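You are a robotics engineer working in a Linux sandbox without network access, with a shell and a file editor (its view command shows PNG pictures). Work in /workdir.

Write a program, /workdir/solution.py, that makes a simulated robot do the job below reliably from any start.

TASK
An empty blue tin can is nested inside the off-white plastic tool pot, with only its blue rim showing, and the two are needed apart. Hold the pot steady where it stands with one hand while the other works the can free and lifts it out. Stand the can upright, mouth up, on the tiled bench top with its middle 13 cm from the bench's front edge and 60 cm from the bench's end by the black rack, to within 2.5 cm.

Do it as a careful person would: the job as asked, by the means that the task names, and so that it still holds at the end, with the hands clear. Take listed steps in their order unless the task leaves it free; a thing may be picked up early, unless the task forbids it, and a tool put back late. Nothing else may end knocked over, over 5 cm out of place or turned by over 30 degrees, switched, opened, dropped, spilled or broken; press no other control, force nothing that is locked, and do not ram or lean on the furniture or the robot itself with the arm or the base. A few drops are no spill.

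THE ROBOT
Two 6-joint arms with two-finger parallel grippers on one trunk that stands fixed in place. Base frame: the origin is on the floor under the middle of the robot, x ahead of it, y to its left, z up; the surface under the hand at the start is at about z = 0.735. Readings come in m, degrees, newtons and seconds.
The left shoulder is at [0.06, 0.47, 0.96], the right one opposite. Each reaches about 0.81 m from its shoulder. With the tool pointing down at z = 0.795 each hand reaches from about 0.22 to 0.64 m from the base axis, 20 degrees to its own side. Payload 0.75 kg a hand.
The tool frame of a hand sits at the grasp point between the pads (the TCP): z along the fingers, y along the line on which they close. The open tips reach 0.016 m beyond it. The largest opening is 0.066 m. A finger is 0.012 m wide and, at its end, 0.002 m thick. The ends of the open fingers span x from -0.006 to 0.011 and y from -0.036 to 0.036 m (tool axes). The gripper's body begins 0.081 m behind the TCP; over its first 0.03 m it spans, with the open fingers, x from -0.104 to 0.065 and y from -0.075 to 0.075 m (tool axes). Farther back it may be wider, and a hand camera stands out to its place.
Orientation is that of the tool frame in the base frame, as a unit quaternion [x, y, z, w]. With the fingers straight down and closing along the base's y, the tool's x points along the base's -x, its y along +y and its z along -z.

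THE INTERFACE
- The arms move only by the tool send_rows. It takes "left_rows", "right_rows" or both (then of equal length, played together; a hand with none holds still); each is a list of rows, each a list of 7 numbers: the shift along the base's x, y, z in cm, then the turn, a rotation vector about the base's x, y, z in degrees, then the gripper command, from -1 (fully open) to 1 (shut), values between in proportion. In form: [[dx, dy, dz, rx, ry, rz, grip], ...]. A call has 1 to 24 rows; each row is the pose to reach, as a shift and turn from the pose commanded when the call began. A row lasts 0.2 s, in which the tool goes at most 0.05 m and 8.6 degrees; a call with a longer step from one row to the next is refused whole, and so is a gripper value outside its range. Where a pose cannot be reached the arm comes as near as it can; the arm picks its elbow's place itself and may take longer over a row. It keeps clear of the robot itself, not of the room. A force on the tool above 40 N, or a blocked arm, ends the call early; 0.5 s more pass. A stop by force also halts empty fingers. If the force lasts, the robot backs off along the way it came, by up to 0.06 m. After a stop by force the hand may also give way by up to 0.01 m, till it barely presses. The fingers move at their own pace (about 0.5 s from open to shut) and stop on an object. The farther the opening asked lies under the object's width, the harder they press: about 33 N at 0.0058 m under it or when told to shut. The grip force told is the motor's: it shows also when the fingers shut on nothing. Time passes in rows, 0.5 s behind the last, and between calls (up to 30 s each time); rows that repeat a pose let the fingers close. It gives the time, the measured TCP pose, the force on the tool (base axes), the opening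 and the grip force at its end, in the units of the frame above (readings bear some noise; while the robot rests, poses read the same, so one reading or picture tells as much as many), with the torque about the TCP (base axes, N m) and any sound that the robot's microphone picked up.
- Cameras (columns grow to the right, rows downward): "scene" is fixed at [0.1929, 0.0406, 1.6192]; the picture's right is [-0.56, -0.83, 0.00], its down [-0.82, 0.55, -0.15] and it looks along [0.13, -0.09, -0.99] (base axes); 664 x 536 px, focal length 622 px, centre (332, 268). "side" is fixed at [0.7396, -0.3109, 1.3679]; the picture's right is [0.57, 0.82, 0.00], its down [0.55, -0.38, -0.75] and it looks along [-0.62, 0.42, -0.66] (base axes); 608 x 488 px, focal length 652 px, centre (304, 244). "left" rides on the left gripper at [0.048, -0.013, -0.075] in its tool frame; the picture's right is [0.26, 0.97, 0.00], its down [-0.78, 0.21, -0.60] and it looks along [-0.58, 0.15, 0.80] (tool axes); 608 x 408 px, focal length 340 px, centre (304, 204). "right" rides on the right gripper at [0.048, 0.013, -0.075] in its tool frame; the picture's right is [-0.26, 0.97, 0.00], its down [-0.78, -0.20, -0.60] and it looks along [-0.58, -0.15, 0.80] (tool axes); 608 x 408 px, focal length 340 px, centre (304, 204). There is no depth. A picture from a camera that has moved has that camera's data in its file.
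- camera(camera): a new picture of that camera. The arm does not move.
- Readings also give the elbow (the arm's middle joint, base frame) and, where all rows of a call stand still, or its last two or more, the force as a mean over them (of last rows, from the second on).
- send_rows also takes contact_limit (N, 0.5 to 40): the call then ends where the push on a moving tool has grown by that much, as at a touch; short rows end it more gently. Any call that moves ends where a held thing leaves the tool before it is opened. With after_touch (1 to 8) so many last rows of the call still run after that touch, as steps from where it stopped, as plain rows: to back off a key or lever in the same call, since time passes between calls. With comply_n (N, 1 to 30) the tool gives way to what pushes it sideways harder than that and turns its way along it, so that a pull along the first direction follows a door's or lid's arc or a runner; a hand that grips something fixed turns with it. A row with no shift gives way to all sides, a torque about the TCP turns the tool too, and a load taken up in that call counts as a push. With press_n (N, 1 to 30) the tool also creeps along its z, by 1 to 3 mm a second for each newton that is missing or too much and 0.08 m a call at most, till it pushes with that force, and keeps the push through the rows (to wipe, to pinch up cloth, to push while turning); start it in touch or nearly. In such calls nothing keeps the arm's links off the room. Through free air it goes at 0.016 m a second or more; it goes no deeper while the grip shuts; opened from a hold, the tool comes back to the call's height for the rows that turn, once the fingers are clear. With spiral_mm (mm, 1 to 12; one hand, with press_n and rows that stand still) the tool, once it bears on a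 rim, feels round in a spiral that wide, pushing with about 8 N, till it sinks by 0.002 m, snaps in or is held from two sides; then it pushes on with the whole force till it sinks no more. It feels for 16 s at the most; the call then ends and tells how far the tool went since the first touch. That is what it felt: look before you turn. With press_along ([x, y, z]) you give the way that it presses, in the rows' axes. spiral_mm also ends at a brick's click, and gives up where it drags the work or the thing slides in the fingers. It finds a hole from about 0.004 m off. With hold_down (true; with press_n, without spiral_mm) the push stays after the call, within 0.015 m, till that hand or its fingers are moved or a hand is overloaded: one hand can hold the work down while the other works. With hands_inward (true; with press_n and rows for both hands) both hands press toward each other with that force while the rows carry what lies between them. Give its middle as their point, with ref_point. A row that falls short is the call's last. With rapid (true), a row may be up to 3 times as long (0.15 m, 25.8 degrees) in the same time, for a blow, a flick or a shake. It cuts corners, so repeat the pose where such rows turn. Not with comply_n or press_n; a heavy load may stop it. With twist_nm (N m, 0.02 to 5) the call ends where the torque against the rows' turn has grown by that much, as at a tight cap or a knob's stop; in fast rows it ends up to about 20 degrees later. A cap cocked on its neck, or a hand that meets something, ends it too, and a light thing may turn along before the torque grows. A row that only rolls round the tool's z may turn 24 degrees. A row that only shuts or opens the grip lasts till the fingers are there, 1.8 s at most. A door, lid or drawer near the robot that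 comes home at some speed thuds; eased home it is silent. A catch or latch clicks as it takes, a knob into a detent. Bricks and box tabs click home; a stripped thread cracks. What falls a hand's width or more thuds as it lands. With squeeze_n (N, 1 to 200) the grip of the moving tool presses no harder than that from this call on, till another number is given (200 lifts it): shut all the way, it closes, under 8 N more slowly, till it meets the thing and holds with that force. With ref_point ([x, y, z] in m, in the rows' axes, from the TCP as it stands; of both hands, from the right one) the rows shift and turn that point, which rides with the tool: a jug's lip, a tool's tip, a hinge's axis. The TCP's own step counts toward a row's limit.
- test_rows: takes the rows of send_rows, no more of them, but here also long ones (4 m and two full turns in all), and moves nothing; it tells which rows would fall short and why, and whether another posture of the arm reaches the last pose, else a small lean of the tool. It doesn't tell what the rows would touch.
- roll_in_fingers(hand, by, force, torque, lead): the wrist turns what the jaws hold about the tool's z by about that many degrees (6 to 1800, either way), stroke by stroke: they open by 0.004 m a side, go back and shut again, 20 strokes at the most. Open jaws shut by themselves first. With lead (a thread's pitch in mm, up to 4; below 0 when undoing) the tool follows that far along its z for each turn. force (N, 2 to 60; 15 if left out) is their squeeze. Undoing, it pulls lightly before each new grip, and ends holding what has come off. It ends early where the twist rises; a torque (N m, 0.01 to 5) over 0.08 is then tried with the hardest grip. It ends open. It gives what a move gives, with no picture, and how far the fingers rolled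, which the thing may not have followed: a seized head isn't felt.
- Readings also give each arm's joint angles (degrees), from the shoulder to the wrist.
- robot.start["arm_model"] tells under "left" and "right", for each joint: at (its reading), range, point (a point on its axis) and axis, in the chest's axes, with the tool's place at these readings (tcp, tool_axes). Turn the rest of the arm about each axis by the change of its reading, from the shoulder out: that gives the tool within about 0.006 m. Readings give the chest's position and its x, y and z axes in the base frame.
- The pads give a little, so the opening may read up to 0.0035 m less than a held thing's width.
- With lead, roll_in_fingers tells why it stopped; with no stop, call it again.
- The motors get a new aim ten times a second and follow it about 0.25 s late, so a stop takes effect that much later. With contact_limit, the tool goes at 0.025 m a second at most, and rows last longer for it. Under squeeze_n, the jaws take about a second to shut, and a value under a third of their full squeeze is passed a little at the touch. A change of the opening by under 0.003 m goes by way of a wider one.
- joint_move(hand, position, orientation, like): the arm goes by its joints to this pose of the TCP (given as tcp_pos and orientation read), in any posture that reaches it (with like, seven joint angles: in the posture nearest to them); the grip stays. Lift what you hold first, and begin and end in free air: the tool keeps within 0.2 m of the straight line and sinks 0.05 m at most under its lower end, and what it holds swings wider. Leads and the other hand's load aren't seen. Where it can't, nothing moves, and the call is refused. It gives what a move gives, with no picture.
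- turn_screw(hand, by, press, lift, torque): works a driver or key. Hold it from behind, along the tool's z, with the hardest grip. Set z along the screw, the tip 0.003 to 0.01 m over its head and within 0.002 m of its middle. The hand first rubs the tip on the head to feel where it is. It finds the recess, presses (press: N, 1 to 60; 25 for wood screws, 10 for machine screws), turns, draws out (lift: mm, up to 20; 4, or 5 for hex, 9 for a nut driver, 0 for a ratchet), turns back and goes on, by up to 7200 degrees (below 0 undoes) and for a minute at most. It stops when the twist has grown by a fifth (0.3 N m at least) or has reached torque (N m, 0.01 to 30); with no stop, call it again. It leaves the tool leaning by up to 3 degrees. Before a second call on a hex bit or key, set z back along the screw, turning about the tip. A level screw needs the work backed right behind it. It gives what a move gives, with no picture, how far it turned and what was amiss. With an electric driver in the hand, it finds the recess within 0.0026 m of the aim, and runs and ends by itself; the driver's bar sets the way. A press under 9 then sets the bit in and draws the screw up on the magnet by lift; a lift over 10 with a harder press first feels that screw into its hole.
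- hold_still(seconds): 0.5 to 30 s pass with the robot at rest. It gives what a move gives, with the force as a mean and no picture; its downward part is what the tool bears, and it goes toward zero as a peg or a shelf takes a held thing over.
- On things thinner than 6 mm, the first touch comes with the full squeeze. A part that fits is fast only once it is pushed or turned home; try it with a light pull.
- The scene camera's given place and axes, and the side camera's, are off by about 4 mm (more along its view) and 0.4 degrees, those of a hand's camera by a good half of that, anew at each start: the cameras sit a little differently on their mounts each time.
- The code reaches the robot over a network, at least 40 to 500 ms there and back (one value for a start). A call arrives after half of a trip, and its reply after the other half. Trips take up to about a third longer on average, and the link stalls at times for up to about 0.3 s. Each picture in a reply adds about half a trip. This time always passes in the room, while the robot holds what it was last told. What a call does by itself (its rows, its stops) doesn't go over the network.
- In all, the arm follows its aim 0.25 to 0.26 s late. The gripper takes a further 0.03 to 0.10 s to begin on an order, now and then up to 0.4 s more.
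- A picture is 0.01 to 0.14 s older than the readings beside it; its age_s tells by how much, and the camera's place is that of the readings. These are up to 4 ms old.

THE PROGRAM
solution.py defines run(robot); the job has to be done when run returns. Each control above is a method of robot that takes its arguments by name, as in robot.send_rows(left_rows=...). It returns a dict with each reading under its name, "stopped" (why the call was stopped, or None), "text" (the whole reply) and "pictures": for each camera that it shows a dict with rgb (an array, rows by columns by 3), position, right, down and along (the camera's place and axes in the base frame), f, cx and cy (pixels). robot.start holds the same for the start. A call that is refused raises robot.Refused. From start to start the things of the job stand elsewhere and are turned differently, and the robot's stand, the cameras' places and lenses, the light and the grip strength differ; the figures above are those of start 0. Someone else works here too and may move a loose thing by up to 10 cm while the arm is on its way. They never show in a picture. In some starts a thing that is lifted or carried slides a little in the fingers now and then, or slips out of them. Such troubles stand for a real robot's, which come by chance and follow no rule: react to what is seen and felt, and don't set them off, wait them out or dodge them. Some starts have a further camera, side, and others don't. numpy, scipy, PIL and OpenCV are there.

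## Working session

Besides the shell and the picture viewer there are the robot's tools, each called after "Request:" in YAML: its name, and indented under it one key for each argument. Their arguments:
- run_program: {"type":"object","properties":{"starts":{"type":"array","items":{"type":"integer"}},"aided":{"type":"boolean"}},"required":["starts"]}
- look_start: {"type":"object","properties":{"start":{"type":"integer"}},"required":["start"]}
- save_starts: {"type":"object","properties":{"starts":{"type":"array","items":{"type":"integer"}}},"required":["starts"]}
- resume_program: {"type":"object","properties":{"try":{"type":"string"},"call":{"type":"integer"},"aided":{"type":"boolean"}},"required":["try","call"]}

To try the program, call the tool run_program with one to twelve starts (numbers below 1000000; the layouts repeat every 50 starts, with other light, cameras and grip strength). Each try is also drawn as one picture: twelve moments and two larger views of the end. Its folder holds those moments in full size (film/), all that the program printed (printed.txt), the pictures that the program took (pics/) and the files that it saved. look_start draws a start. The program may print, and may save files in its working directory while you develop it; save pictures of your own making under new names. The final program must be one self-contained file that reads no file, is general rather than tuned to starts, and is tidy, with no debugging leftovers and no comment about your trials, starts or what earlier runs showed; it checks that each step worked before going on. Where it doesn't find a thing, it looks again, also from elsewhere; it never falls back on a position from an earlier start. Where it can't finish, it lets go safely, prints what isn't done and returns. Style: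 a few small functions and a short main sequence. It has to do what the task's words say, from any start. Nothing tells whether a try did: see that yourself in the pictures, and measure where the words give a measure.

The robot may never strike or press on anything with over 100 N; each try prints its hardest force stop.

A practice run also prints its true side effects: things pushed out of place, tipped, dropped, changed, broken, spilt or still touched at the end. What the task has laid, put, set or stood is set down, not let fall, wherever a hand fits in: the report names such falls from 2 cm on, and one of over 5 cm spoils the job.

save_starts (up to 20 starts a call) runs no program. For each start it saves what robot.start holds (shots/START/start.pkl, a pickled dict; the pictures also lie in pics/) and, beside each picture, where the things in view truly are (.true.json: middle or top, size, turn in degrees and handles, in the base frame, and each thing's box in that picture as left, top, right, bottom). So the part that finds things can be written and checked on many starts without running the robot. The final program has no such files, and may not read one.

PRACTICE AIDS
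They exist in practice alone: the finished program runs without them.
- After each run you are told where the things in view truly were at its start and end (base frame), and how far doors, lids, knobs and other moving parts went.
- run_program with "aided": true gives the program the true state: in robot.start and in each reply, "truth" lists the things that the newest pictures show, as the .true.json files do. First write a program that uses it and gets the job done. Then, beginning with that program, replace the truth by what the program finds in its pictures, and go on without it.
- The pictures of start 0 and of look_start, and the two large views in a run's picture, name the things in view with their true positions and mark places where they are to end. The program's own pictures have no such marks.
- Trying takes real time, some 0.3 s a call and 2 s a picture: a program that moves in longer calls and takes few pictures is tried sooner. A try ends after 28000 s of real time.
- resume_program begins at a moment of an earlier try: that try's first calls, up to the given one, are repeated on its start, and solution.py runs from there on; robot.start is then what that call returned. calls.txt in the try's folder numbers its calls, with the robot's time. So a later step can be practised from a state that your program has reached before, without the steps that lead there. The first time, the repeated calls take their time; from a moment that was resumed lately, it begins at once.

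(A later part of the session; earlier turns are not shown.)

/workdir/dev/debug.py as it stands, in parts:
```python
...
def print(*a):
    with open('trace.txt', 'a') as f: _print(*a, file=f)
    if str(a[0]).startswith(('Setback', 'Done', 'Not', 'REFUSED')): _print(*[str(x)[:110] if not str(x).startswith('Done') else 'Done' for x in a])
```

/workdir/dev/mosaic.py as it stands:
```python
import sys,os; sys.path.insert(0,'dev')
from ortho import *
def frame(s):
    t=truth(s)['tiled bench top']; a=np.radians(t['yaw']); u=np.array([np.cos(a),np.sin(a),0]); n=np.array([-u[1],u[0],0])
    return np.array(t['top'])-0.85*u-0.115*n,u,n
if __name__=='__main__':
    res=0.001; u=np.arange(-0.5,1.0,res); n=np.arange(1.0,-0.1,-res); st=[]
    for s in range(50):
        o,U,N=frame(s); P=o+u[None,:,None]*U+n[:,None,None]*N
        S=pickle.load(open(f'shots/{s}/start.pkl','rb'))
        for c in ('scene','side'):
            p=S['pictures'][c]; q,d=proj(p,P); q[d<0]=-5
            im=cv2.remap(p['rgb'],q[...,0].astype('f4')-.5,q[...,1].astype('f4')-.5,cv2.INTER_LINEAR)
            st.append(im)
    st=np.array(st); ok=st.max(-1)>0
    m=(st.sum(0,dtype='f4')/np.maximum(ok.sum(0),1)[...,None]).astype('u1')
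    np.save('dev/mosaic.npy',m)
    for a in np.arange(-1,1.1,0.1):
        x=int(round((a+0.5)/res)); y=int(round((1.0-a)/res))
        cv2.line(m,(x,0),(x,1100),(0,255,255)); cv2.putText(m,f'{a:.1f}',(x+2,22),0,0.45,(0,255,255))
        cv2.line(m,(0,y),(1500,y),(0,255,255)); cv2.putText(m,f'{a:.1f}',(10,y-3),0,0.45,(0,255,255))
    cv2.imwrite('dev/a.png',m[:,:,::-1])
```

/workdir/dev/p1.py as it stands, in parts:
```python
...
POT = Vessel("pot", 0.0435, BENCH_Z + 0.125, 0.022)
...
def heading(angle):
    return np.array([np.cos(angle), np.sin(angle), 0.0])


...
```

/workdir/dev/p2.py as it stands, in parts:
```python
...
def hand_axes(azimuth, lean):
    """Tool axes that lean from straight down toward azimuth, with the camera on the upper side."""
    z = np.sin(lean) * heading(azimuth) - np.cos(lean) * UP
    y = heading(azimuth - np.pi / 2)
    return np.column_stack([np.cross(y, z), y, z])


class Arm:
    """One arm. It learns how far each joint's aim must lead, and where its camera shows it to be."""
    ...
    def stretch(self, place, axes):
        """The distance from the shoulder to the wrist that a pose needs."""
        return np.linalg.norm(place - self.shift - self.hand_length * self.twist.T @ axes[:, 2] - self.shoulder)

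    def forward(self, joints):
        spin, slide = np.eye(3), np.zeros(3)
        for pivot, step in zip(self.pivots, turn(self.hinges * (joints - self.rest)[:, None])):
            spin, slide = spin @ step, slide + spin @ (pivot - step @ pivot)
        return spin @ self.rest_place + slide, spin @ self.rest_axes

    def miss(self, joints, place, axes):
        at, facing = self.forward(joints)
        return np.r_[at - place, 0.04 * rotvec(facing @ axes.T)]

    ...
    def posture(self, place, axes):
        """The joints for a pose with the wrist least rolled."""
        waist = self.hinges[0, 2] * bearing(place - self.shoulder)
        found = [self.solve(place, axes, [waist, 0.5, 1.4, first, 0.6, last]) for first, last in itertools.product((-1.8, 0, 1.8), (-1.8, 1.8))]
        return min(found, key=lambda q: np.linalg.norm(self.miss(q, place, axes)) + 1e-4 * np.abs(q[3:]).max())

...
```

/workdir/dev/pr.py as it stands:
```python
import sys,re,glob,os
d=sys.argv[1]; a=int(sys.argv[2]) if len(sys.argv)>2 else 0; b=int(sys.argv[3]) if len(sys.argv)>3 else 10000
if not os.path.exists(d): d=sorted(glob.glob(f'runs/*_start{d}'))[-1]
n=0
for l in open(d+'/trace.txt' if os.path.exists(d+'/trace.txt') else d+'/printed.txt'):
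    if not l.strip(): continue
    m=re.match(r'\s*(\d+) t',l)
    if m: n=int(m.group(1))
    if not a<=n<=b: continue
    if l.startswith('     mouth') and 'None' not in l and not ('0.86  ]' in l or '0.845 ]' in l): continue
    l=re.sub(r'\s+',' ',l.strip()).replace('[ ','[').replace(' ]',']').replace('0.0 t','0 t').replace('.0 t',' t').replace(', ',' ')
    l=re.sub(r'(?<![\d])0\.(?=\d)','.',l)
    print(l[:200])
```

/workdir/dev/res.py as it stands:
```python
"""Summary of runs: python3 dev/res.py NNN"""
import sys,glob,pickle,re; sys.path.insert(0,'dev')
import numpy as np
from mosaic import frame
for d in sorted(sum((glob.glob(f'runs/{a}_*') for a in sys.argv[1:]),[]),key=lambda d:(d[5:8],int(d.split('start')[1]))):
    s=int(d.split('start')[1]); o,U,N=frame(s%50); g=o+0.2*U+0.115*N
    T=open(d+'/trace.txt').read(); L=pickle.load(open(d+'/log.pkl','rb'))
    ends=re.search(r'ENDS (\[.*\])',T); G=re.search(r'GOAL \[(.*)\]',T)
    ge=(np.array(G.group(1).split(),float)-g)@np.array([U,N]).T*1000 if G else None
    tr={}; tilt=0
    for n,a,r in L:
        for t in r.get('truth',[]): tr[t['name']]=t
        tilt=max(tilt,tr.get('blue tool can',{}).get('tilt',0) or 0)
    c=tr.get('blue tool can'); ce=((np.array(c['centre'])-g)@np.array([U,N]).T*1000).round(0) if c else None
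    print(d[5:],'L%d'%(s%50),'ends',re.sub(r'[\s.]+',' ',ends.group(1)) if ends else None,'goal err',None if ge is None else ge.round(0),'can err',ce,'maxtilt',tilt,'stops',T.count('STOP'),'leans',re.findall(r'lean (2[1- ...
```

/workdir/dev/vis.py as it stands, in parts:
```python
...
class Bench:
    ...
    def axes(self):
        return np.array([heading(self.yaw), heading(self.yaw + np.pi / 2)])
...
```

Request:
run_program:
  starts: [321,322,323,324,326,327,331,334,336,337,340,341]
  aided: true

```text
start 321: the program ran to its end; ended at 128 s after 63 calls; force stops 0; side effects: none; picture: runs/021_start321/film.png
truly, at the start (base frame, m): white tool pot middle [0.511, -0.1, 0.798], turned -45.0 degrees; blue tool can middle [0.514, -0.104, 0.794], turned -45.0 degrees; tiled bench top top [0.813, -0.389, 0.735], turned -45.0 degrees; green carrier bag middle [0.58, 0.209, 0.762]; brown scrap board middle [0.58, 0.241, 0.746], turned -70.0 degrees; yellow scrap board middle [0.651, 0.195, 0.758], turned -13.0 degrees; key scrap board middle [0.65, 0.163, 0.746], turned -35.0 degrees
truly, at the end (base frame, m): white tool pot middle [0.511, -0.1, 0.798], turned -44.0 degrees; blue tool can middle [0.353, 0.073, 0.79], turned -36.0 degrees; white woven sack middle [0.62, 0.6, 0.846], turned -45.0 degrees
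truly, parts that move: long nose pliers handle turns from 0 (shut) to 32 (open) degrees: 0 at the start, 0 to 0 on the way, 0 at the end
Done

start 322: the program ran to its end; ended at 124 s after 64 calls; force stops 0; side effects: none; picture: runs/021_start322/film.png
truly, at the start (base frame, m): white tool pot middle [0.451, -0.112, 0.798], turned -45.0 degrees; blue tool can middle [0.455, -0.115, 0.794], turned -45.0 degrees; tiled bench top top [0.813, -0.46, 0.735], turned -45.0 degrees; green carrier bag middle [0.581, 0.138, 0.762]; brown scrap board middle [0.58, 0.17, 0.746], turned -70.0 degrees; yellow scrap board middle [0.651, 0.124, 0.758], turned -13.0 degrees; key scrap board middle [0.651, 0.092, 0.746], turned -35.0 degrees
truly, at the end (base frame, m): white tool pot middle [0.453, -0.112, 0.798], turned -44.0 degrees; blue tool can middle [0.354, 0.004, 0.79], turned -46.0 degrees; white woven sack middle [0.621, 0.529, 0.846], turned -45.0 degrees
Done

start 323: the program ran to its end; ended at 134 s after 63 calls; force stops 0; side effects: none; picture: runs/021_start323/film.png
truly, at the start (base frame, m): white tool pot middle [0.539, -0.069, 0.798], turned -45.0 degrees; blue tool can middle [0.542, -0.073, 0.794], turned -45.0 degrees; tiled bench top top [0.849, -0.424, 0.735], turned -45.0 degrees; green carrier bag middle [0.616, 0.173, 0.762]; brown scrap board middle [0.615, 0.205, 0.746], turned -70.0 degrees; yellow scrap board middle [0.686, 0.16, 0.758], turned -13.0 degrees
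truly, at the end (base frame, m): white tool pot middle [0.541, -0.071, 0.798], turned -43.0 degrees; blue tool can middle [0.384, 0.043, 0.79], turned -39.0 degrees; tiled bench top top [0.849, -0.424, 0.735], turned -45.0 degrees; white woven sack middle [0.656, 0.565, 0.846], turned -45.0 degrees
truly, parts that move: long nose pliers handle turns from 0 (shut) to 32 (open) degrees: 0 at the start, 0 to 0 on the way, 0 at the end; cooker power key slides from 0 (shut) to 2 (open) mm: -0 at the start, -0 to -0 on the way, -0 at the end
Done

start 324: the program ran to its end; ended at 119 s after 63 calls; force stops 0; side effects: none; picture: runs/021_start324/film.png
truly, at the start (base frame, m): white tool pot middle [0.485, -0.075, 0.798], turned -45.0 degrees; blue tool can middle [0.489, -0.078, 0.794], turned -45.0 degrees; tiled bench top top [0.778, -0.353, 0.735], turned -45.0 degrees; green carrier bag middle [0.545, 0.244, 0.762]; brown scrap board middle [0.545, 0.276, 0.746], turned -70.0 degrees; yellow scrap board middle [0.615, 0.231, 0.758], turned -13.0 degrees; key scrap board middle [0.615, 0.198, 0.746], turned -35.0 degrees; cooker less key middle [0.692, 0.397, 0.895], slid to -0.0 (shut 0.0, open 0.001); cooker more key middle [0.709, 0.38, 0.895], slid to -0.0 (shut 0.0, open 0.001); cooker rice key middle [0.726, 0.363, 0.895], slid to -0.0 (shut 0.0, open 0.001); cooker timer key middle [0.711, 0.402, 0.895], slid to -0.0 (shut 0.0, open 0.001); cooker milk key middle [0.744, 0.346, 0.894], slid to -0.0 (shut 0.0, open 0.001); cooker soup key middle [0.728, 0.385, 0.895], slid to -0.0 (shut 0.0, open 0.001); cooker lock key middle [0.761, 0.328, 0.894], slid to -0.0 (shut 0.0, open 0.001); cooker fry key middle [0.746, 0.367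, 0.894], slid to -0.0 (shut 0.0, open 0.001); cooker boil key middle [0.763, 0.35, 0.894], slid to -0.0 (shut 0.0, open 0.001)
truly, at the end (base frame, m): white tool pot middle [0.486, -0.077, 0.798], turned -45.0 degrees; blue tool can middle [0.317, 0.108, 0.79], turned -35.0 degrees; white woven sack middle [0.585, 0.635, 0.846], turned -45.0 degrees; cooker less key middle [0.692, 0.397, 0.895], slid to -0.0 (shut 0.0, open 0.001); cooker timer key middle [0.711, 0.402, 0.895], slid to -0.0 (shut 0.0, open 0.001); cooker more key middle [0.709, 0.38, 0.895], slid to -0.0 (shut 0.0, open 0.001); cooker soup key middle [0.728, 0.385, 0.895], slid to -0.0 (shut 0.0, open 0.001); brown scrap board middle [0.545, 0.276, 0.746], turned -70.0 degrees; cooker rice key middle [0.726, 0.363, 0.895], slid to -0.0 (shut 0.0, open 0.001)
truly, parts that move: cooker less key slides from 0 (shut) to 1 (open) mm: -0 at the start, -0 to -0 on the way, -0 at the end; cooker more key slides from 0 (shut) to 1 (open) mm: -0 at the start, -0 to -0 on the way, -0 at the end; cooker rice key slides from 0 (shut) to 1 (open) mm: -0 at the start, -0 to -0 on the way, -0 at the end; cooker timer key slides from 0 (shut) to 1 (open) mm: -0 at the start, -0 to -0 on the way, -0 at the end; cooker milk key slides from 0 (shut) to 1 (open) mm: -0 at the start, -0 to -0 on the way, -0 at the end; cooker soup key slides from 0 (shut) to 1 (open) mm: -0 at the start, -0 to -0 on the way, -0 at the end; cooker lock key slides from 0 (shut) to 1 (open) mm: -0 at the start, -0 to -0 on the way, -0 at the end; cooker fry key slides from 0 (shut) to 1 (open) mm: -0 at the start, -0 to -0 on the way, -0 at the end
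Done

start 326: the program ran to its end; ended at 109 s after 61 calls; force stops 0; side effects: none; picture: runs/021_start326/film.png
truly, at the start (base frame, m): white tool pot middle [0.508, -0.169, 0.798], turned -45.0 degrees; blue tool can middle [0.512, -0.173, 0.794], turned -45.0 degrees; tiled bench top top [0.778, -0.424, 0.735], turned -45.0 degrees; green carrier bag middle [0.545, 0.173, 0.762]; brown scrap board middle [0.545, 0.205, 0.746], turned -70.0 degrees; yellow scrap board middle [0.615, 0.16, 0.758], turned -13.0 degrees; key scrap board middle [0.615, 0.127, 0.746], turned -35.0 degrees
truly, at the end (base frame, m): white tool pot middle [0.515, -0.171, 0.798], turned -45.0 degrees; blue tool can middle [0.328, 0.048, 0.79], turned -31.0 degrees; white woven sack middle [0.585, 0.564, 0.846], turned -45.0 degrees
truly, parts that move: long nose pliers handle turns from 0 (shut) to 32 (open) degrees: 0 at the start, 0 to 0 on the way, 0 at the end
Done

start 327: the program ran to its end; ended at 202 s after 115 calls; force stops 0; side effects: none; picture: runs/021_start327/film.png
truly, at the start (base frame, m): white tool pot middle [0.604, -0.194, 0.798], turned -45.0 degrees; blue tool can middle [0.607, -0.197, 0.794], turned -45.0 degrees; tiled bench top top [0.849, -0.424, 0.735], turned -45.0 degrees
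truly, at the end (base frame, m): white tool pot middle [0.597, -0.204, 0.798], turned -45.0 degrees; blue tool can middle [0.394, 0.037, 0.79], turned -36.0 degrees; white woven sack middle [0.656, 0.564, 0.846], turned -45.0 degrees
truly, parts that move: long nose pliers handle turns from 0 (shut) to 32 (open) degrees: 0 at the start, 0 to 0 on the way, 0 at the end
Done

start 331: the program ran to its end; ended at 136 s after 66 calls; force stops 0; side effects: none; picture: runs/021_start331/film.png
truly, at the start (base frame, m): white tool pot middle [0.475, -0.062, 0.798], turned -45.0 degrees; blue tool can middle [0.479, -0.066, 0.794], turned -45.0 degrees; tiled bench top top [0.849, -0.354, 0.735], turned -45.0 degrees; green carrier bag middle [0.616, 0.244, 0.762]; brown scrap board middle [0.615, 0.276, 0.746], turned -70.0 degrees
truly, at the end (base frame, m): white tool pot middle [0.479, -0.068, 0.798], turned -43.0 degrees; blue tool can middle [0.394, 0.111, 0.79], turned -42.0 degrees; white woven sack middle [0.656, 0.635, 0.846], turned -45.0 degrees
Done

start 334: the program ran to its end; ended at 120 s after 64 calls; force stops 0; side effects: none; picture: runs/021_start334/film.png
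truly, at the start (base frame, m): white tool pot middle [0.536, -0.126, 0.798], turned -45.0 degrees; blue tool can middle [0.54, -0.129, 0.794], turned -45.0 degrees; tiled bench top top [0.778, -0.353, 0.735], turned -45.0 degrees; green carrier bag middle [0.545, 0.244, 0.762]; brown scrap board middle [0.545, 0.276, 0.746], turned -70.0 degrees; yellow scrap board middle [0.615, 0.231, 0.758], turned -13.0 degrees; key scrap board middle [0.615, 0.198, 0.746], turned -35.0 degrees
truly, at the end (base frame, m): white tool pot middle [0.536, -0.126, 0.798], turned -44.0 degrees; blue tool can middle [0.317, 0.104, 0.79], turned -30.0 degrees; tiled bench top top [0.778, -0.353, 0.735], turned -45.0 degrees; brown scrap board middle [0.545, 0.276, 0.746], turned -70.0 degrees
truly, parts that move: long nose pliers handle turns from 0 (shut) to 32 (open) degrees: 0 at the start, 0 to 0 on the way, 0 at the end; black clip jaw turns from 0 (shut) to 28 (open) degrees: -0 at the start, -0 to -0 on the way, -0 at the end
Done

start 336: the program ran to its end; ended at 126 s after 63 calls; force stops 0; side effects: none; picture: runs/021_start336/film.png
truly, at the start (base frame, m): white tool pot middle [0.557, -0.147, 0.798], turned -45.0 degrees; blue tool can middle [0.561, -0.151, 0.794], turned -45.0 degrees; tiled bench top top [0.813, -0.389, 0.735], turned -45.0 degrees; green carrier bag middle [0.581, 0.209, 0.762]; brown scrap board middle [0.58, 0.24, 0.746], turned -70.0 degrees; yellow scrap board middle [0.651, 0.195, 0.758], turned -13.0 degrees; key scrap board middle [0.651, 0.163, 0.746], turned -35.0 degrees
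truly, at the end (base frame, m): white tool pot middle [0.555, -0.148, 0.798], turned -48.0 degrees; blue tool can middle [0.352, 0.075, 0.79], turned -29.0 degrees; tiled bench top top [0.813, -0.389, 0.735], turned -45.0 degrees
truly, parts that move: long nose pliers handle turns from 0 (shut) to 32 (open) degrees: 0 at the start, 0 to 0 on the way, 0 at the end; red clip jaw turns from 0 (shut) to 28 (open) degrees: -0 at the start, -0 to -0 on the way, -0 at the end
Done

start 337: the program ran to its end; ended at 129 s after 63 calls; force stops 0; side effects: none; picture: runs/021_start337/film.png
truly, at the start (base frame, m): white tool pot middle [0.482, -0.056, 0.798], turned -45.0 degrees; blue tool can middle [0.485, -0.059, 0.794], turned -45.0 degrees; tiled bench top top [0.778, -0.424, 0.735], turned -45.0 degrees; green carrier bag middle [0.545, 0.173, 0.762]; brown scrap board middle [0.545, 0.205, 0.746], turned -70.0 degrees; yellow scrap board middle [0.615, 0.16, 0.758], turned -13.0 degrees; key scrap board middle [0.615, 0.127, 0.746], turned -35.0 degrees; cooker less key middle [0.692, 0.326, 0.895], slid to -0.0 (shut 0.0, open 0.001)
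truly, at the end (base frame, m): white tool pot middle [0.484, -0.057, 0.798], turned -45.0 degrees; blue tool can middle [0.316, 0.032, 0.79], turned -43.0 degrees; tiled bench top top [0.778, -0.424, 0.735], turned -45.0 degrees; white woven sack middle [0.585, 0.565, 0.846], turned -45.0 degrees; cooker less key middle [0.692, 0.326, 0.895], slid to -0.0 (shut 0.0, open 0.001); cooker timer key middle [0.711, 0.331, 0.895], slid to -0.0 (shut 0.0, open 0.001)
truly, parts that move: cooker less key slides from 0 (shut) to 1 (open) mm: -0 at the start, -0 to -0 on the way, -0 at the end; cooker timer key slides from 0 (shut) to 1 (open) mm: -0 at the start, -0 to -0 on the way, -0 at the end; cooker more key slides from 0 (shut) to 1 (open) mm: -0 at the start, -0 to -0 on the way, -0 at the end; cooker rice key slides from 0 (shut) to 1 (open) mm: -0 at the start, -0 to -0 on the way, -0 at the end; cooker soup key slides from 0 (shut) to 1 (open) mm: -0 at the start, -0 to -0 on the way, -0 at the end; cooker milk key slides from 0 (shut) to 1 (open) mm: -0 at the start, -0 to -0 on the way, -0 at the end; cooker fry key slides from 0 (shut) to 1 (open) mm: -0 at the start, -0 to -0 on the way, -0 at the end; long nose pliers handle turns from 0 (shut) to 32 (open) degrees: 0 at the start, 0 to 0 on the way, 0 at the end
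Done

start 340: the program ran to its end; ended at 112 s after 65 calls; force stops 0; side effects: none; picture: runs/021_start340/film.png
truly, at the start (base frame, m): white tool pot middle [0.446, -0.107, 0.798], turned -45.0 degrees; blue tool can middle [0.45, -0.11, 0.794], turned -45.0 degrees; tiled bench top top [0.813, -0.459, 0.735], turned -45.0 degrees; green carrier bag middle [0.58, 0.138, 0.762]; brown scrap board middle [0.58, 0.17, 0.746], turned -70.0 degrees; yellow scrap board middle [0.651, 0.125, 0.758], turned -13.0 degrees; key scrap board middle [0.651, 0.092, 0.746], turned -35.0 degrees
truly, at the end (base frame, m): white tool pot middle [0.448, -0.109, 0.798], turned -45.0 degrees; blue tool can middle [0.354, 0.002, 0.79], turned -45.0 degrees
Done

start 341: the program ran to its end; ended at 120 s after 65 calls; force stops 0; side effects: none; picture: runs/021_start341/film.png
truly, at the start (base frame, m): white tool pot middle [0.54, -0.058, 0.798], turned -45.0 degrees; blue tool can middle [0.543, -0.062, 0.794], turned -45.0 degrees; tiled bench top top [0.849, -0.353, 0.735], turned -45.0 degrees; green carrier bag middle [0.616, 0.244, 0.762]; brown scrap board middle [0.615, 0.276, 0.746], turned -70.0 degrees; yellow scrap board middle [0.686, 0.231, 0.758], turned -13.0 degrees; key scrap board middle [0.686, 0.198, 0.746], turned -35.0 degrees
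truly, at the end (base frame, m): white tool pot middle [0.541, -0.06, 0.798], turned -44.0 degrees; blue tool can middle [0.388, 0.104, 0.79], turned -39.0 degrees; white woven sack middle [0.656, 0.635, 0.846], turned -45.0 degrees
Done
```

```bash
cd /workdir && python3 dev/res.py 021 | cut -c1-220; cat > /tmp/reach.py <<'E'
import pickle,sys,types,numpy as np
src=open('dev/p1.py').read()+open('dev/p2.py').read()+open('dev/p3.py').read()
exec(src)
st=pickle.load(open('shots/32/start.pkl','rb'))
R=types.SimpleNamespace(start=st)
a=Arm(R,'left')
print('hand',a.hand_length,'limits',np.degrees(a.limits).round(0),'range',st['arm_model']['left']['range'])
print(a.pivots.round(3), a.hinges.round(2))
for e in (28,33,23,20,15,10,5,0):
    q=a.rest.copy(); q[2]=np.radians(e)
    print(e, round(a.stretch(*a.forward(q)),4))
for d in (0.815,0.825,0.84,0.85,0.86,0.87):
  for lean,off in ((65,15),(65,0),(75,8),(75,0),(80,0)):
    pot=a.shoulder*[1,1,0]+d*heading(np.radians(-50))+[0,0,POT.top]
    az=np.radians(-50+off); axes=hand_axes(az,np.radians(lean))
    p=pot-0.039*heading(az)-axes@[-0.004,0,0.016]
    q=a.posture(p,axes)
    print(d,lean,off,'stretch %.3f'%a.stretch(p,axes),np.degrees(q).round(0),'miss %.1f'%(1000*np.linalg.norm(a.miss(q,p,axes)[:3])), '%.1f'%np.degrees(np.linalg.norm(a.miss(q,p,axes)[3:])/0.04))
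E
python3 /tmp/reach.py
```

```text
021_start321 L21 ends [-454 -714 -714 -717 -726 ] goal err [3. 8.] can err [-2.  1.] maxtilt 6 stops 0 leans ['21'] held [0.2 0.7 1.4] [0.9 1.9 2.5]
021_start322 L22 ends [-411 -670 -669 -670 -670 ] goal err [-2.  6.] can err [-3.  4.] maxtilt 7 stops 0 leans [] held [ 1.8 -2.5 0.5] [0.7 0.9 1.1]
021_start323 L23 ends [-634 -658 -659 -669 ] goal err [ 9. -9.] can err [-9.  1.] maxtilt 9 stops 0 leans [] held [ 2.1 -1.3 0.6] [0.5 2. 1.2]
021_start324 L24 ends [-420 -758 -760 -762 -760 ] goal err [ 8. -0.] can err [-3.  1.] maxtilt 6 stops 0 leans ['23'] held [-0.1 2. 0.9] [-0.5 1.4 -0.8]
021_start326 L26 ends [-382 -723 -723 -721 -723 -722 ] goal err [-4. -9.] can err [-2. 16.] maxtilt 11 stops 0 leans [] held None [-0.4 -0. -4.7]
021_start327 L27 ends [-637 -660 -662 -662 -661 ] goal err [ 7. -1.] can err [2. 4.] maxtilt 9 stops 0 leans [] held [0. 0.5 1. ] None [0.1 0.6 0.2] None None
021_start331 L31 ends [-530 -717 -716 -719 -720 -719 ] goal err [-2.  1.] can err [-1.  7.] maxtilt 6 stops 0 leans ['32'] held [1.6 3.8 1. ] [0.7 0.5 1.1]
021_start334 L34 ends [-425 -761 -761 -762 -766 -763 ] goal err [ 6. 12.] can err [ 1. -3.] maxtilt 4 stops 0 leans ['27'] held [3.5 1.9 0.5] [-0.5 -0.9 3.2]
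021_start336 L36 ends [-450 -710 -710 -715 -711 ] goal err [7. 8.] can err [-4.  2.] maxtilt 8 stops 0 leans ['21'] held [1.3 0.8 1.1] [0.7 2.3 1.4]
021_start337 L37 ends [-387 -727 -725 -726 -726 -726 ] goal err [-8. -4.] can err [ 1. -4.] maxtilt 4 stops 0 leans [] held [-1.4 0.8 0.8] [1.2 1.5 2. ]
021_start340 L40 ends [-608 -667 -667 -669 -669 ] goal err [ 0. -1.] can err [-1.  2.] maxtilt 5 stops 0 leans [] held None [-0.4 -0.3 -0.8]
021_start341 L41 ends [-525 -714 -714 -716 -717 -716 ] goal err [1. 7.] can err [ 0. -2.] maxtilt 4 stops 0 leans ['32'] held [2.2 2.9 1.2] [-0.1 0.5 2.4]
hand 0.19972548660599126 limits [[-170.  -99.   30. -170. -100. -170.]
 [ 170.   67.  173.  170.  121.  170.]] range [[-175.0, 175.0], [-104.0, 70.0], [0.0, 0.0], [2.0, 178.0], [-175.0, 175.0], [-105.0, 126.0], [-175.0, 175.0]]
[[0.06  0.47  0.912]
 [0.06  0.47  0.96 ]
 [0.184 0.29  1.174]
 [0.296 0.127 1.2  ]
 [0.353 0.045 1.212]
 [0.352 0.047 1.107]] [[ 0.    0.   -1.  ]
 [ 0.82  0.57  0.  ]
 [ 0.82  0.57  0.  ]
 [-0.56  0.82 -0.13]
 [ 0.82  0.57  0.  ]
 [ 0.01 -0.01  1.  ]]
28 0.5993
33 0.5949
23 0.6026
20 0.604
15 0.6054
10 0.6057
5 0.6049
0 0.6029
0.815 65 15 stretch 0.593 [  56.   67.   36.  -56.   22. -117.] miss 0.3 0.9
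0.815 65 0 stretch 0.582 [ 50.  63.  44.  10.   8. 170.] miss 0.0 1.0
0.815 75 8 stretch 0.574 [  53.   64.   49. -125.   13.  -52.] miss 0.0 0.0
0.815 75 0 stretch 0.570 [ 50.  63.  51. 170.   9.  10.] miss 0.0 1.2
0.815 80 0 stretch 0.567 [ 49.  64.  52. 170.  16.   9.] miss 0.1 2.1
0.825 65 15 stretch 0.603 [  54.   67.   38.  -57.   14. -116.] miss 3.9 6.6
0.825 65 0 stretch 0.592 [ 50.  67.  36.  10.  11. 170.] miss 0.2 1.5
0.825 75 8 stretch 0.583 [  53.   67.   43. -113.   11.  -64.] miss 0.4 0.6
0.825 75 0 stretch 0.580 [ 50.  66.  45. 170.   6.  10.] miss 0.0 0.8
0.825 80 0 stretch 0.577 [ 49.  67.  46. 170.  13.  10.] miss 0.1 1.8
0.84 65 15 stretch 0.618 [  52.   67.   39.  -58.    6. -115.] miss 14.9 12.1
0.84 65 0 stretch 0.607 [ 50.  67.  39.  10.   3. 170.] miss 12.4 5.6
0.84 75 8 stretch 0.598 [  51.   67.   41. -107.    4.  -70.] miss 12.2 5.8
0.84 75 0 stretch 0.595 [  50.   67.   41. -118.    0.  -62.] miss 11.4 2.5
0.84 80 0 stretch 0.592 [  50.   67.   42. -170.    4.  -10.] miss 11.4 5.6
0.85 65 15 stretch 0.628 [  52.   67.   39.  -71.    4. -103.] miss 24.0 13.7
0.85 65 0 stretch 0.617 [  50.   67.   39.  -29.    2. -150.] miss 21.8 7.0
0.85 75 8 stretch 0.608 [  51.   67.   41. -121.    3.  -57.] miss 21.6 6.7
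0.85 75 0 stretch 0.605 [  50.   67.   40. -116.    0.  -64.] miss 20.9 2.2
0.85 80 0 stretch 0.602 [  50.   67.   41. -170.    2.  -10.] miss 20.8 6.1
0.86 65 15 stretch 0.638 [ 52.  67.  39. 108.  -3.  78.] miss 33.4 14.7
0.86 65 0 stretch 0.627 [ 50.  67.  39.  52.   1. 128.] miss 31.4 7.9
0.86 75 8 stretch 0.618 [ 51.  67.  40.  55.  -2. 127.] miss 31.1 7.2
0.86 75 0 stretch 0.615 [  50.   67.   40.  -53.   -0. -127.] miss 30.5 1.9
0.86 80 0 stretch 0.612 [  50.   67.   40.  -53.   -1. -127.] miss 30.3 6.8
0.87 65 15 stretch 0.648 [  51.   67.   39.  -51.    3. -123.] miss 42.9 15.2
0.87 65 0 stretch 0.637 [ 50.  67.  39.  47.   1. 133.] miss 40.9 8.2
0.87 75 8 stretch 0.628 [ 51.  67.  40.  49.  -1. 133.] miss 40.6 7.5
0.87 75 0 stretch 0.625 [ 50.  67.  40.  49.  -0. 131.] miss 40.1 1.6
0.87 80 0 stretch 0.622 [ 50.  67.  40.  47.  -1. 133.] miss 39.8 6.5
```

```bash
cd /workdir && ls runs | tail -30; cat dev/q.sh; sh dev/q.sh 327 1 200 | cut -c1-200 | sed -n 30,110p
```

```text
019_start125
019_start129
019_start130
019_start139
019_start144
019_start146
020_start203
020_start204
020_start205
020_start207
020_start210
020_start213
020_start214
020_start215
020_start216
020_start217
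020_start218
020_start220
021_start321
021_start322
021_start323
021_start324
021_start326
021_start327
021_start331
021_start334
021_start336
021_start337
021_start340
021_start341
# compact trace: sh dev/q.sh start from to
python3 dev/pr.py $1 $2 $3 | grep -v "^mouth" | sed 's/y-[0-9]* //g; s/\] \[[-0-9. ]*\] F/] F/' | cut -c1-150
28 t46 R move [.6096 -.1972 .8554] err [-3. .3 -7.5] F [29. 12.7 -7.] gap .031 | pot [.605 -.195 .798] t0; can [.6 -.199 .797] t1;
29 t47 R move [.6096 -.1972 .8554] err [.4 -.7 -.1] F [29.5 13.8 -6.] gap .031 | pot [.605 -.195 .798] t0; can [.604 -.199 .805] t2;
30 t51 R move [.5688 -.1485 .8572] err [-.1 -2.5 .3] F [11.9 6.9 -10.3] gap .0313 | pot [.571 -.156 .798] t0; can [.563 -.152 .806] t2;
31 t52 R move [.5744 -.1555 .8575] err [-3.9 .5 -8.4] F [-21. -11. -1.8] gap .0313 | pot [.57 -.156 .798] t0; can [.564 -.156 .798] t2;
32 t54 R move [.5744 -.1555 .8575] err [-1.3 -.2 -1.3] F [0. 0. -11.8] gap .0313 | pot [.57 -.156 .798] t0; can [.568 -.156 .805] t2;
33 t56 R move [.5723 -.1556 .8521] err [-1.1 2.5 1.2] F [24.8 13. -5.6] gap .0315 | pot [.57 -.156 .798] t0; can [.566 -.153 .802] t3;
34 t57 R move [.5723 -.1556 .8481] err [-.4 -.4 .3] F [-5.8 -2.6 1.6] gap .0316 | pot [.57 -.156 .798] t0; can [.567 -.156 .797] t3;
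35 t59 R move [.5723 -.1556 .8441] err [.7 .9 3.3] F [3.8 1.1 4.9] gap .0316 | pot [.57 -.156 .798] t0; can [.568 -.155 .796] t3;
36 t60 R move [.5723 -.1556 .8401] err [1.2 1.1 6.7] F [6.6 2.2 8.2] gap .0316 | pot [.57 -.156 .798] t0; can [.568 -.154 .796] t3;
37 t62 R set_gap .01 at [.5716 -.1537 .8452] F [4.9 2. 5.1] gap .0097 | pot [.57 -.156 .798] t0; can [.571 -.153 .794] t0;
38 t64 R move [.5716 -.1537 .8572] err [1.2 1.6 7.2] F [2.5 .9 -8.1] gap .0097 | pot [.57 -.156 .798] t0; can [.571 -.153 .794] t0;
39 t66 R move [.5569 -.1688 .9614] err [-.3 -.8 2.1] F [2.3 2. -7.7] gap .0097 | pot [.57 -.156 .798] t0; can [.571 -.153 .794] t0;
40 t67 R set_gap .066 at [.5569 -.1703 .9657] F [9.8 4.2 -2.6] gap .066 | pot [.57 -.156 .798] t0; can [.571 -.153 .794] t0;
41 t69 R jump [.34 -.4699 1.0902] err [2.1 1.6 3.] q [.2 -14.8 0. 99.5 .2 94.6 90.3] lean 0
44 t73 L jump [.5081 -.1122 .9804] err [.2 3.6 7.6] q [57.6 48.5 0. 49.5 -48.6 27.1 -124.9] lean 65
45 t73 L look True q .96 28783 twist [5.1 -6. -3.4] shift [-9.5 -22.3 3.7]
45 t73 L find pot [.5742 -.1582 .86] score .99 moved [-.3 1.8 0.]
46 t77 L move [.5322 -.1279 .9154] err [1.2 .2 -7.5] F [-14.5 23.5 4.2] gap .066 | pot [.57 -.156 .798] t0; can [.571 -.153 .794] t0;
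47 t77 L look True q 1.00 25259 twist [5.6 -5.8 -3.8] shift [-9.7 -23.3 1.9]
47 t77 L find pot [.5753 -.1572 .8607] score .91 moved [1.1 1. .7]
48 t80 L move [.5333 -.1269 .8931] err [-.5 -1.2 1.9] F [2.3 -5.4 4.1] gap .066 | pot [.57 -.156 .798] t0; can [.571 -.153 .794] t0;
49 t80 L look True q 1.00 24587 twist [5.5 -5.8 -4.1] shift [-11. -24.1 1.6]
49 t80 L find pot [.575 -.1568 .8606] score .93 moved [-.4 .3 -.1]
50 t82 L set_gap .0 at [.5302 -.1289 .8913] F [-4.3 7.3 5.4] gap .0 | pot [.57 -.156 .798] t0; can [.571 -.153 .794] t0;
51 t84 L move [.5329 -.1265 .879] err [-.7 .5 1.3] F [1.7 -6.5 4.2] gap .0 | pot [.57 -.156 .798] t0; can [.571 -.153 .794] t0;
52 t85 L move [.5329 -.1265 .871] err [1.2 1.5 -1.2] F [-10.7 18.3 8.3] gap .0 | pot [.57 -.156 .798] t0; can [.571 -.153 .794] t0;
53 t87 L move [.5329 -.1265 .867] err [-.5 .3 .3] F [3.3 -6. 2.9] gap .0 | pot [.57 -.156 .798] t0; can [.571 -.153 .794] t0;
54 t88 L move [.5329 -.1265 .863] err [-.5 -.5 4.2] F [-12.3 17.4 10.2] gap .0 | pot [.57 -.156 .798] t0; can [.571 -.153 .794] t0;
55 t90 L move [.5329 -.1265 .859] err [.7 -1.5 7.6] F [-1.8 3.9 5.5] gap .0 | pot [.57 -.156 .798] t0; can [.571 -.153 .794] t0;
56 t92 R jump [.5605 -.1746 .9728] err [-2.6 -3.2 9.8] q [27.7 33.1 0. 58.5 8.3 69.9 154.4] lean 20
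57 t92 R look True q 1.00 21011 twist [2.1 -.7 -3.4] shift [2.5 -.8 5.7]
57 t92 R find can [.5755 -.1546 .8458] score .93 moved [-.3 .9 .3]
58 t96 R move [.5789 -.1503 .906] err [.4 3.5 1.1] F [-23.5 -13.9 -2.2] gap .066 | pot [.57 -.156 .798] t0; can [.571 -.153 .794] t0;
59 t96 R look True q 1.00 27171 twist [1.9 -.8 -3.3] shift [2.5 0. 5.6]
59 t96 R find can [.5752 -.1548 .8476] score .95 moved [-.3 -.2 1.8]
60 t98 R set_gap .005 at [.5795 -.1452 .9071] F [-13. -8. .1] gap .0057 | pot [.57 -.156 .798] t0; can [.571 -.153 .794] t0;
61 t100 R move [.5786 -.1504 .8718] err [.2 .1 1.5] F [3.5 3.9 4.9] gap .0057 | pot [.57 -.156 .798] t0; can [.571 -.153 .794] t0;
62 t102 R move [.5786 -.1504 .8448] err [.2 -1.6 -.3] F [4.3 3.4 4.1] gap .0057 | pot [.57 -.156 .798] t0; can [.571 -.153 .794] t0;
63 t108 R set_gap .066 at [.5797 -.1521 .845] F [-7. -3.9 5.5] gap .0307 | pot [.571 -.156 .798] t0; can [.572 -.155 .794] t0;
64 t108 R look True q .99 15376 twist [2.2 -.5 -3.3] shift [3.7 -.8 4.5]
held None
65 t110 R move [.5797 -.1575 .8604] err [-3.8 -1.3 -12.] F [13.8 7.7 -8.3] gap .0331 | pot [.571 -.156 .798] t0; can [.571 -.161 .797] t2;
66 t113 R move [.5782 -.1596 .9146] err [-2.1 -.5 -2.2] F [.7 -.4 -9.9] gap .0333 | pot [.571 -.156 .798] t0; can [.571 -.162 .861] t3;
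67 t116 R move [.5712 -.1684 .9942] err [.5 -1.7 3.] F [12.3 7.4 -5.5] gap .0334 | pot [.571 -.156 .798] t0; can [.57 -.168 .946] t8;
68 t118 L move [.5337 -.1281 .8786] err [-.6 1.4 -11.5] F [3. -4.2 -6.8] gap .0 | pot [.57 -.156 .798] t0; can [.571 -.168 .947] t9;
69 t121 L move [.4893 -.0959 .951] err [-1. -1.1 -2.8] F [12.5 -16.8 -5.9] gap .0 | pot [.57 -.156 .798] t0; can [.571 -.168 .948] t9;
70 t122 L set_gap .066 at [.4879 -.0965 .9476] F [8.9 -11.2 -6.3] gap .066 | pot [.57 -.156 .798] t0; can [.571 -.168 .949] t9;
71 t125 L jump [.34 .4701 1.0902] err [1.9 -1.1 3.5] q [.2 -14.8 0. 99.5 .1 94.7 89.7] lean 0
72 t128 R move [.4954 -.0812 .9948] err [-.2 2.4 -3.6] F [-18.6 -17.4 -9.3] gap .0338 | pot [.57 -.156 .798] t0; can [.491 -.077 .939] t5;
73 t132 R move [.4969 -.0789 .8753] err [2. .5 4.5] F [2.5 2. 4.] gap .0338 | pot [.57 -.156 .798] t0; can [.495 -.077 .828] t5;
74 t136 R move [.3925 .0281 .8673] err [-1.2 .3 -2.2] F [-8.5 -15. -1.3] gap .0339 | pot [.57 -.156 .798] t0; can [.384 .032 .813] t4;
75 t136 R look True q .99 27643 twist [2.3 0. -3.4] shift [1. 1. 5.9]
held [.1 .6 .2]
76 t139 R move [.3923 .0275 .8614] err [.5 1.6 .3] F [14. 21.1 -5.2] gap .034 | pot [.57 -.156 .798] t0; can [.389 .032 .808] t5;
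77 t140 R move [.3923 .0274 .8575] err [-1.1 -1.2 -2.1] F [15.4 22.9 -7.] gap .034 | pot [.57 -.156 .798] t0; can [.388 .029 .802] t5;
78 t142 R move [.3923 .0274 .8535] err [-1.4 -2.1 -.3] F [-13. -17.5 -1.7] gap .034 | pot [.57 -.156 .798] t0; can [.387 .028 .799] t4;
79 t143 R move [.3923 .0274 .8495] err [.7 1.2 4.] F [1.4 3.9 3.6] gap .0342 | pot [.57 -.156 .798] t0; can [.39 .032 .799] t5;
80 t145 R move [.3923 .0274 .8455] err [0. -1.4 1.9] F [-4.3 -6.7 1.3] gap .0342 | pot [.57 -.156 .798] t0; can [.389 .029 .793] t5;
81 t147 R move [.3923 .0274 .8415] err [1. 1.1 5.2] F [-9.7 -14.9 2.7] gap .0342 | pot [.57 -.156 .798] t0; can [.391 .031 .793] t5;
82 t148 R move [.3923 .0274 .8375] err [2.1 2.4 8.9] F [10. 13.6 10.8] gap .0343 | pot [.57 -.156 .798] t0; can [.391 .033 .793] t5;
83 t150 R set_gap .01 at [.3937 .0281 .8417] F [.6 2. 4.5] gap .0103 | pot [.57 -.156 .798] t0; can [.394 .037 .79] t0;
84 t152 R move [.3937 .0281 .8537] err [.2 0. 3.7] F [-.5 -1. -8.5] gap .0103 | pot [.57 -.156 .798] t0; can [.394 .037 .79] t0;
85 t154 R move [.3841 .008 .9574] err [.6 .1 2.8] F [-.6 -1.9 -8.3] gap .0103 | pot [.57 -.156 .798] t0; can [.394 .037 .79] t0;
86 t156 R set_gap .066 at [.3853 .0077 .9608] F [-.4 -.2 -7.2] gap .0655 | pot [.57 -.156 .798] t0; can [.394 .037 .79] t0;
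87 t157 R jump [.34 -.4699 1.0902] err [1.9 1.6 2.7] q [.4 -14.8 0. 99.6 -.1 94.5 90.4] lean 0
90 t160 R jump [.5638 -.1725 .9693] err [-1.9 -3.3 9.3] q [27.7 34. 0. 57.8 8.3 69.5 154.7] lean 20
91 t160 R look True q .99 25720 twist [2.2 -.5 -3.3] shift [3.5 -1.3 5.2]
91 t160 R find pot [.5747 -.1577 .8594] score .98 moved [.8 2.2 -.6]
92 t164 R move [.5834 -.1469 .9208] err [.3 -.1 .5] F [-23.9 -14. -3.] gap .0655 | pot [.57 -.156 .798] t0; can [.394 .037 .79] t0;
93 t164 R look True q 1.00 27461 twist [2. -.6 -3.2] shift [3.2 -.3 5.6]
93 t164 R find pot [.5746 -.1575 .8603] score .94 moved [-.2 .2 .8]
94 t166 R set_gap .005 at [.5832 -.1455 .9218] F [-23.2 -13.9 -3.7] gap .0043 | pot [.57 -.156 .798] t0; can [.394 .037 .79] t0;
95 t168 R move [.5833 -.1467 .8856] err [.4 -1.3 -.1] F [3.8 1.4 5.7] gap .0043 | pot [.57 -.156 .798] t0; can [.394 .037 .79] t0;
96 t171 R move [.5833 -.1467 .8396] err [.2 -.9 -1.6] F [.9 .7 5.] gap .0043 | pot [.57 -.156 .798] t0; can [.394 .037 .79] t0;
97 t176 R set_gap .066 at [.5836 -.1461 .8377] F [-3.2 -.9 4.7] gap .0342 | pot [.57 -.156 .798] t0; can [.394 .037 .79] t0;
98 t176 R look True q .99 18915 twist [1.6 -.4 -3.3] shift [4.2 .8 5.3]
held None
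99 t179 R move [.584 -.1446 .8594] err [-2.9 -1.5 -13.4] F [.1 .3 -12.4] gap .0343 | pot [.567 -.158 .807] t1; can [.394 .037 .79] t0;
100 t181 R move [.6115 -.1931 .8596] err [-.6 -.9 -0.] F [3.7 1.9 -12.1] gap .0343 | pot [.597 -.206 .82] t1; can [.394 .037 .79] t0;
101 t181 R look True q .99 19757 twist [2.1 -.6 -3.3] shift [4.5 -2.1 5.3]
held None
```

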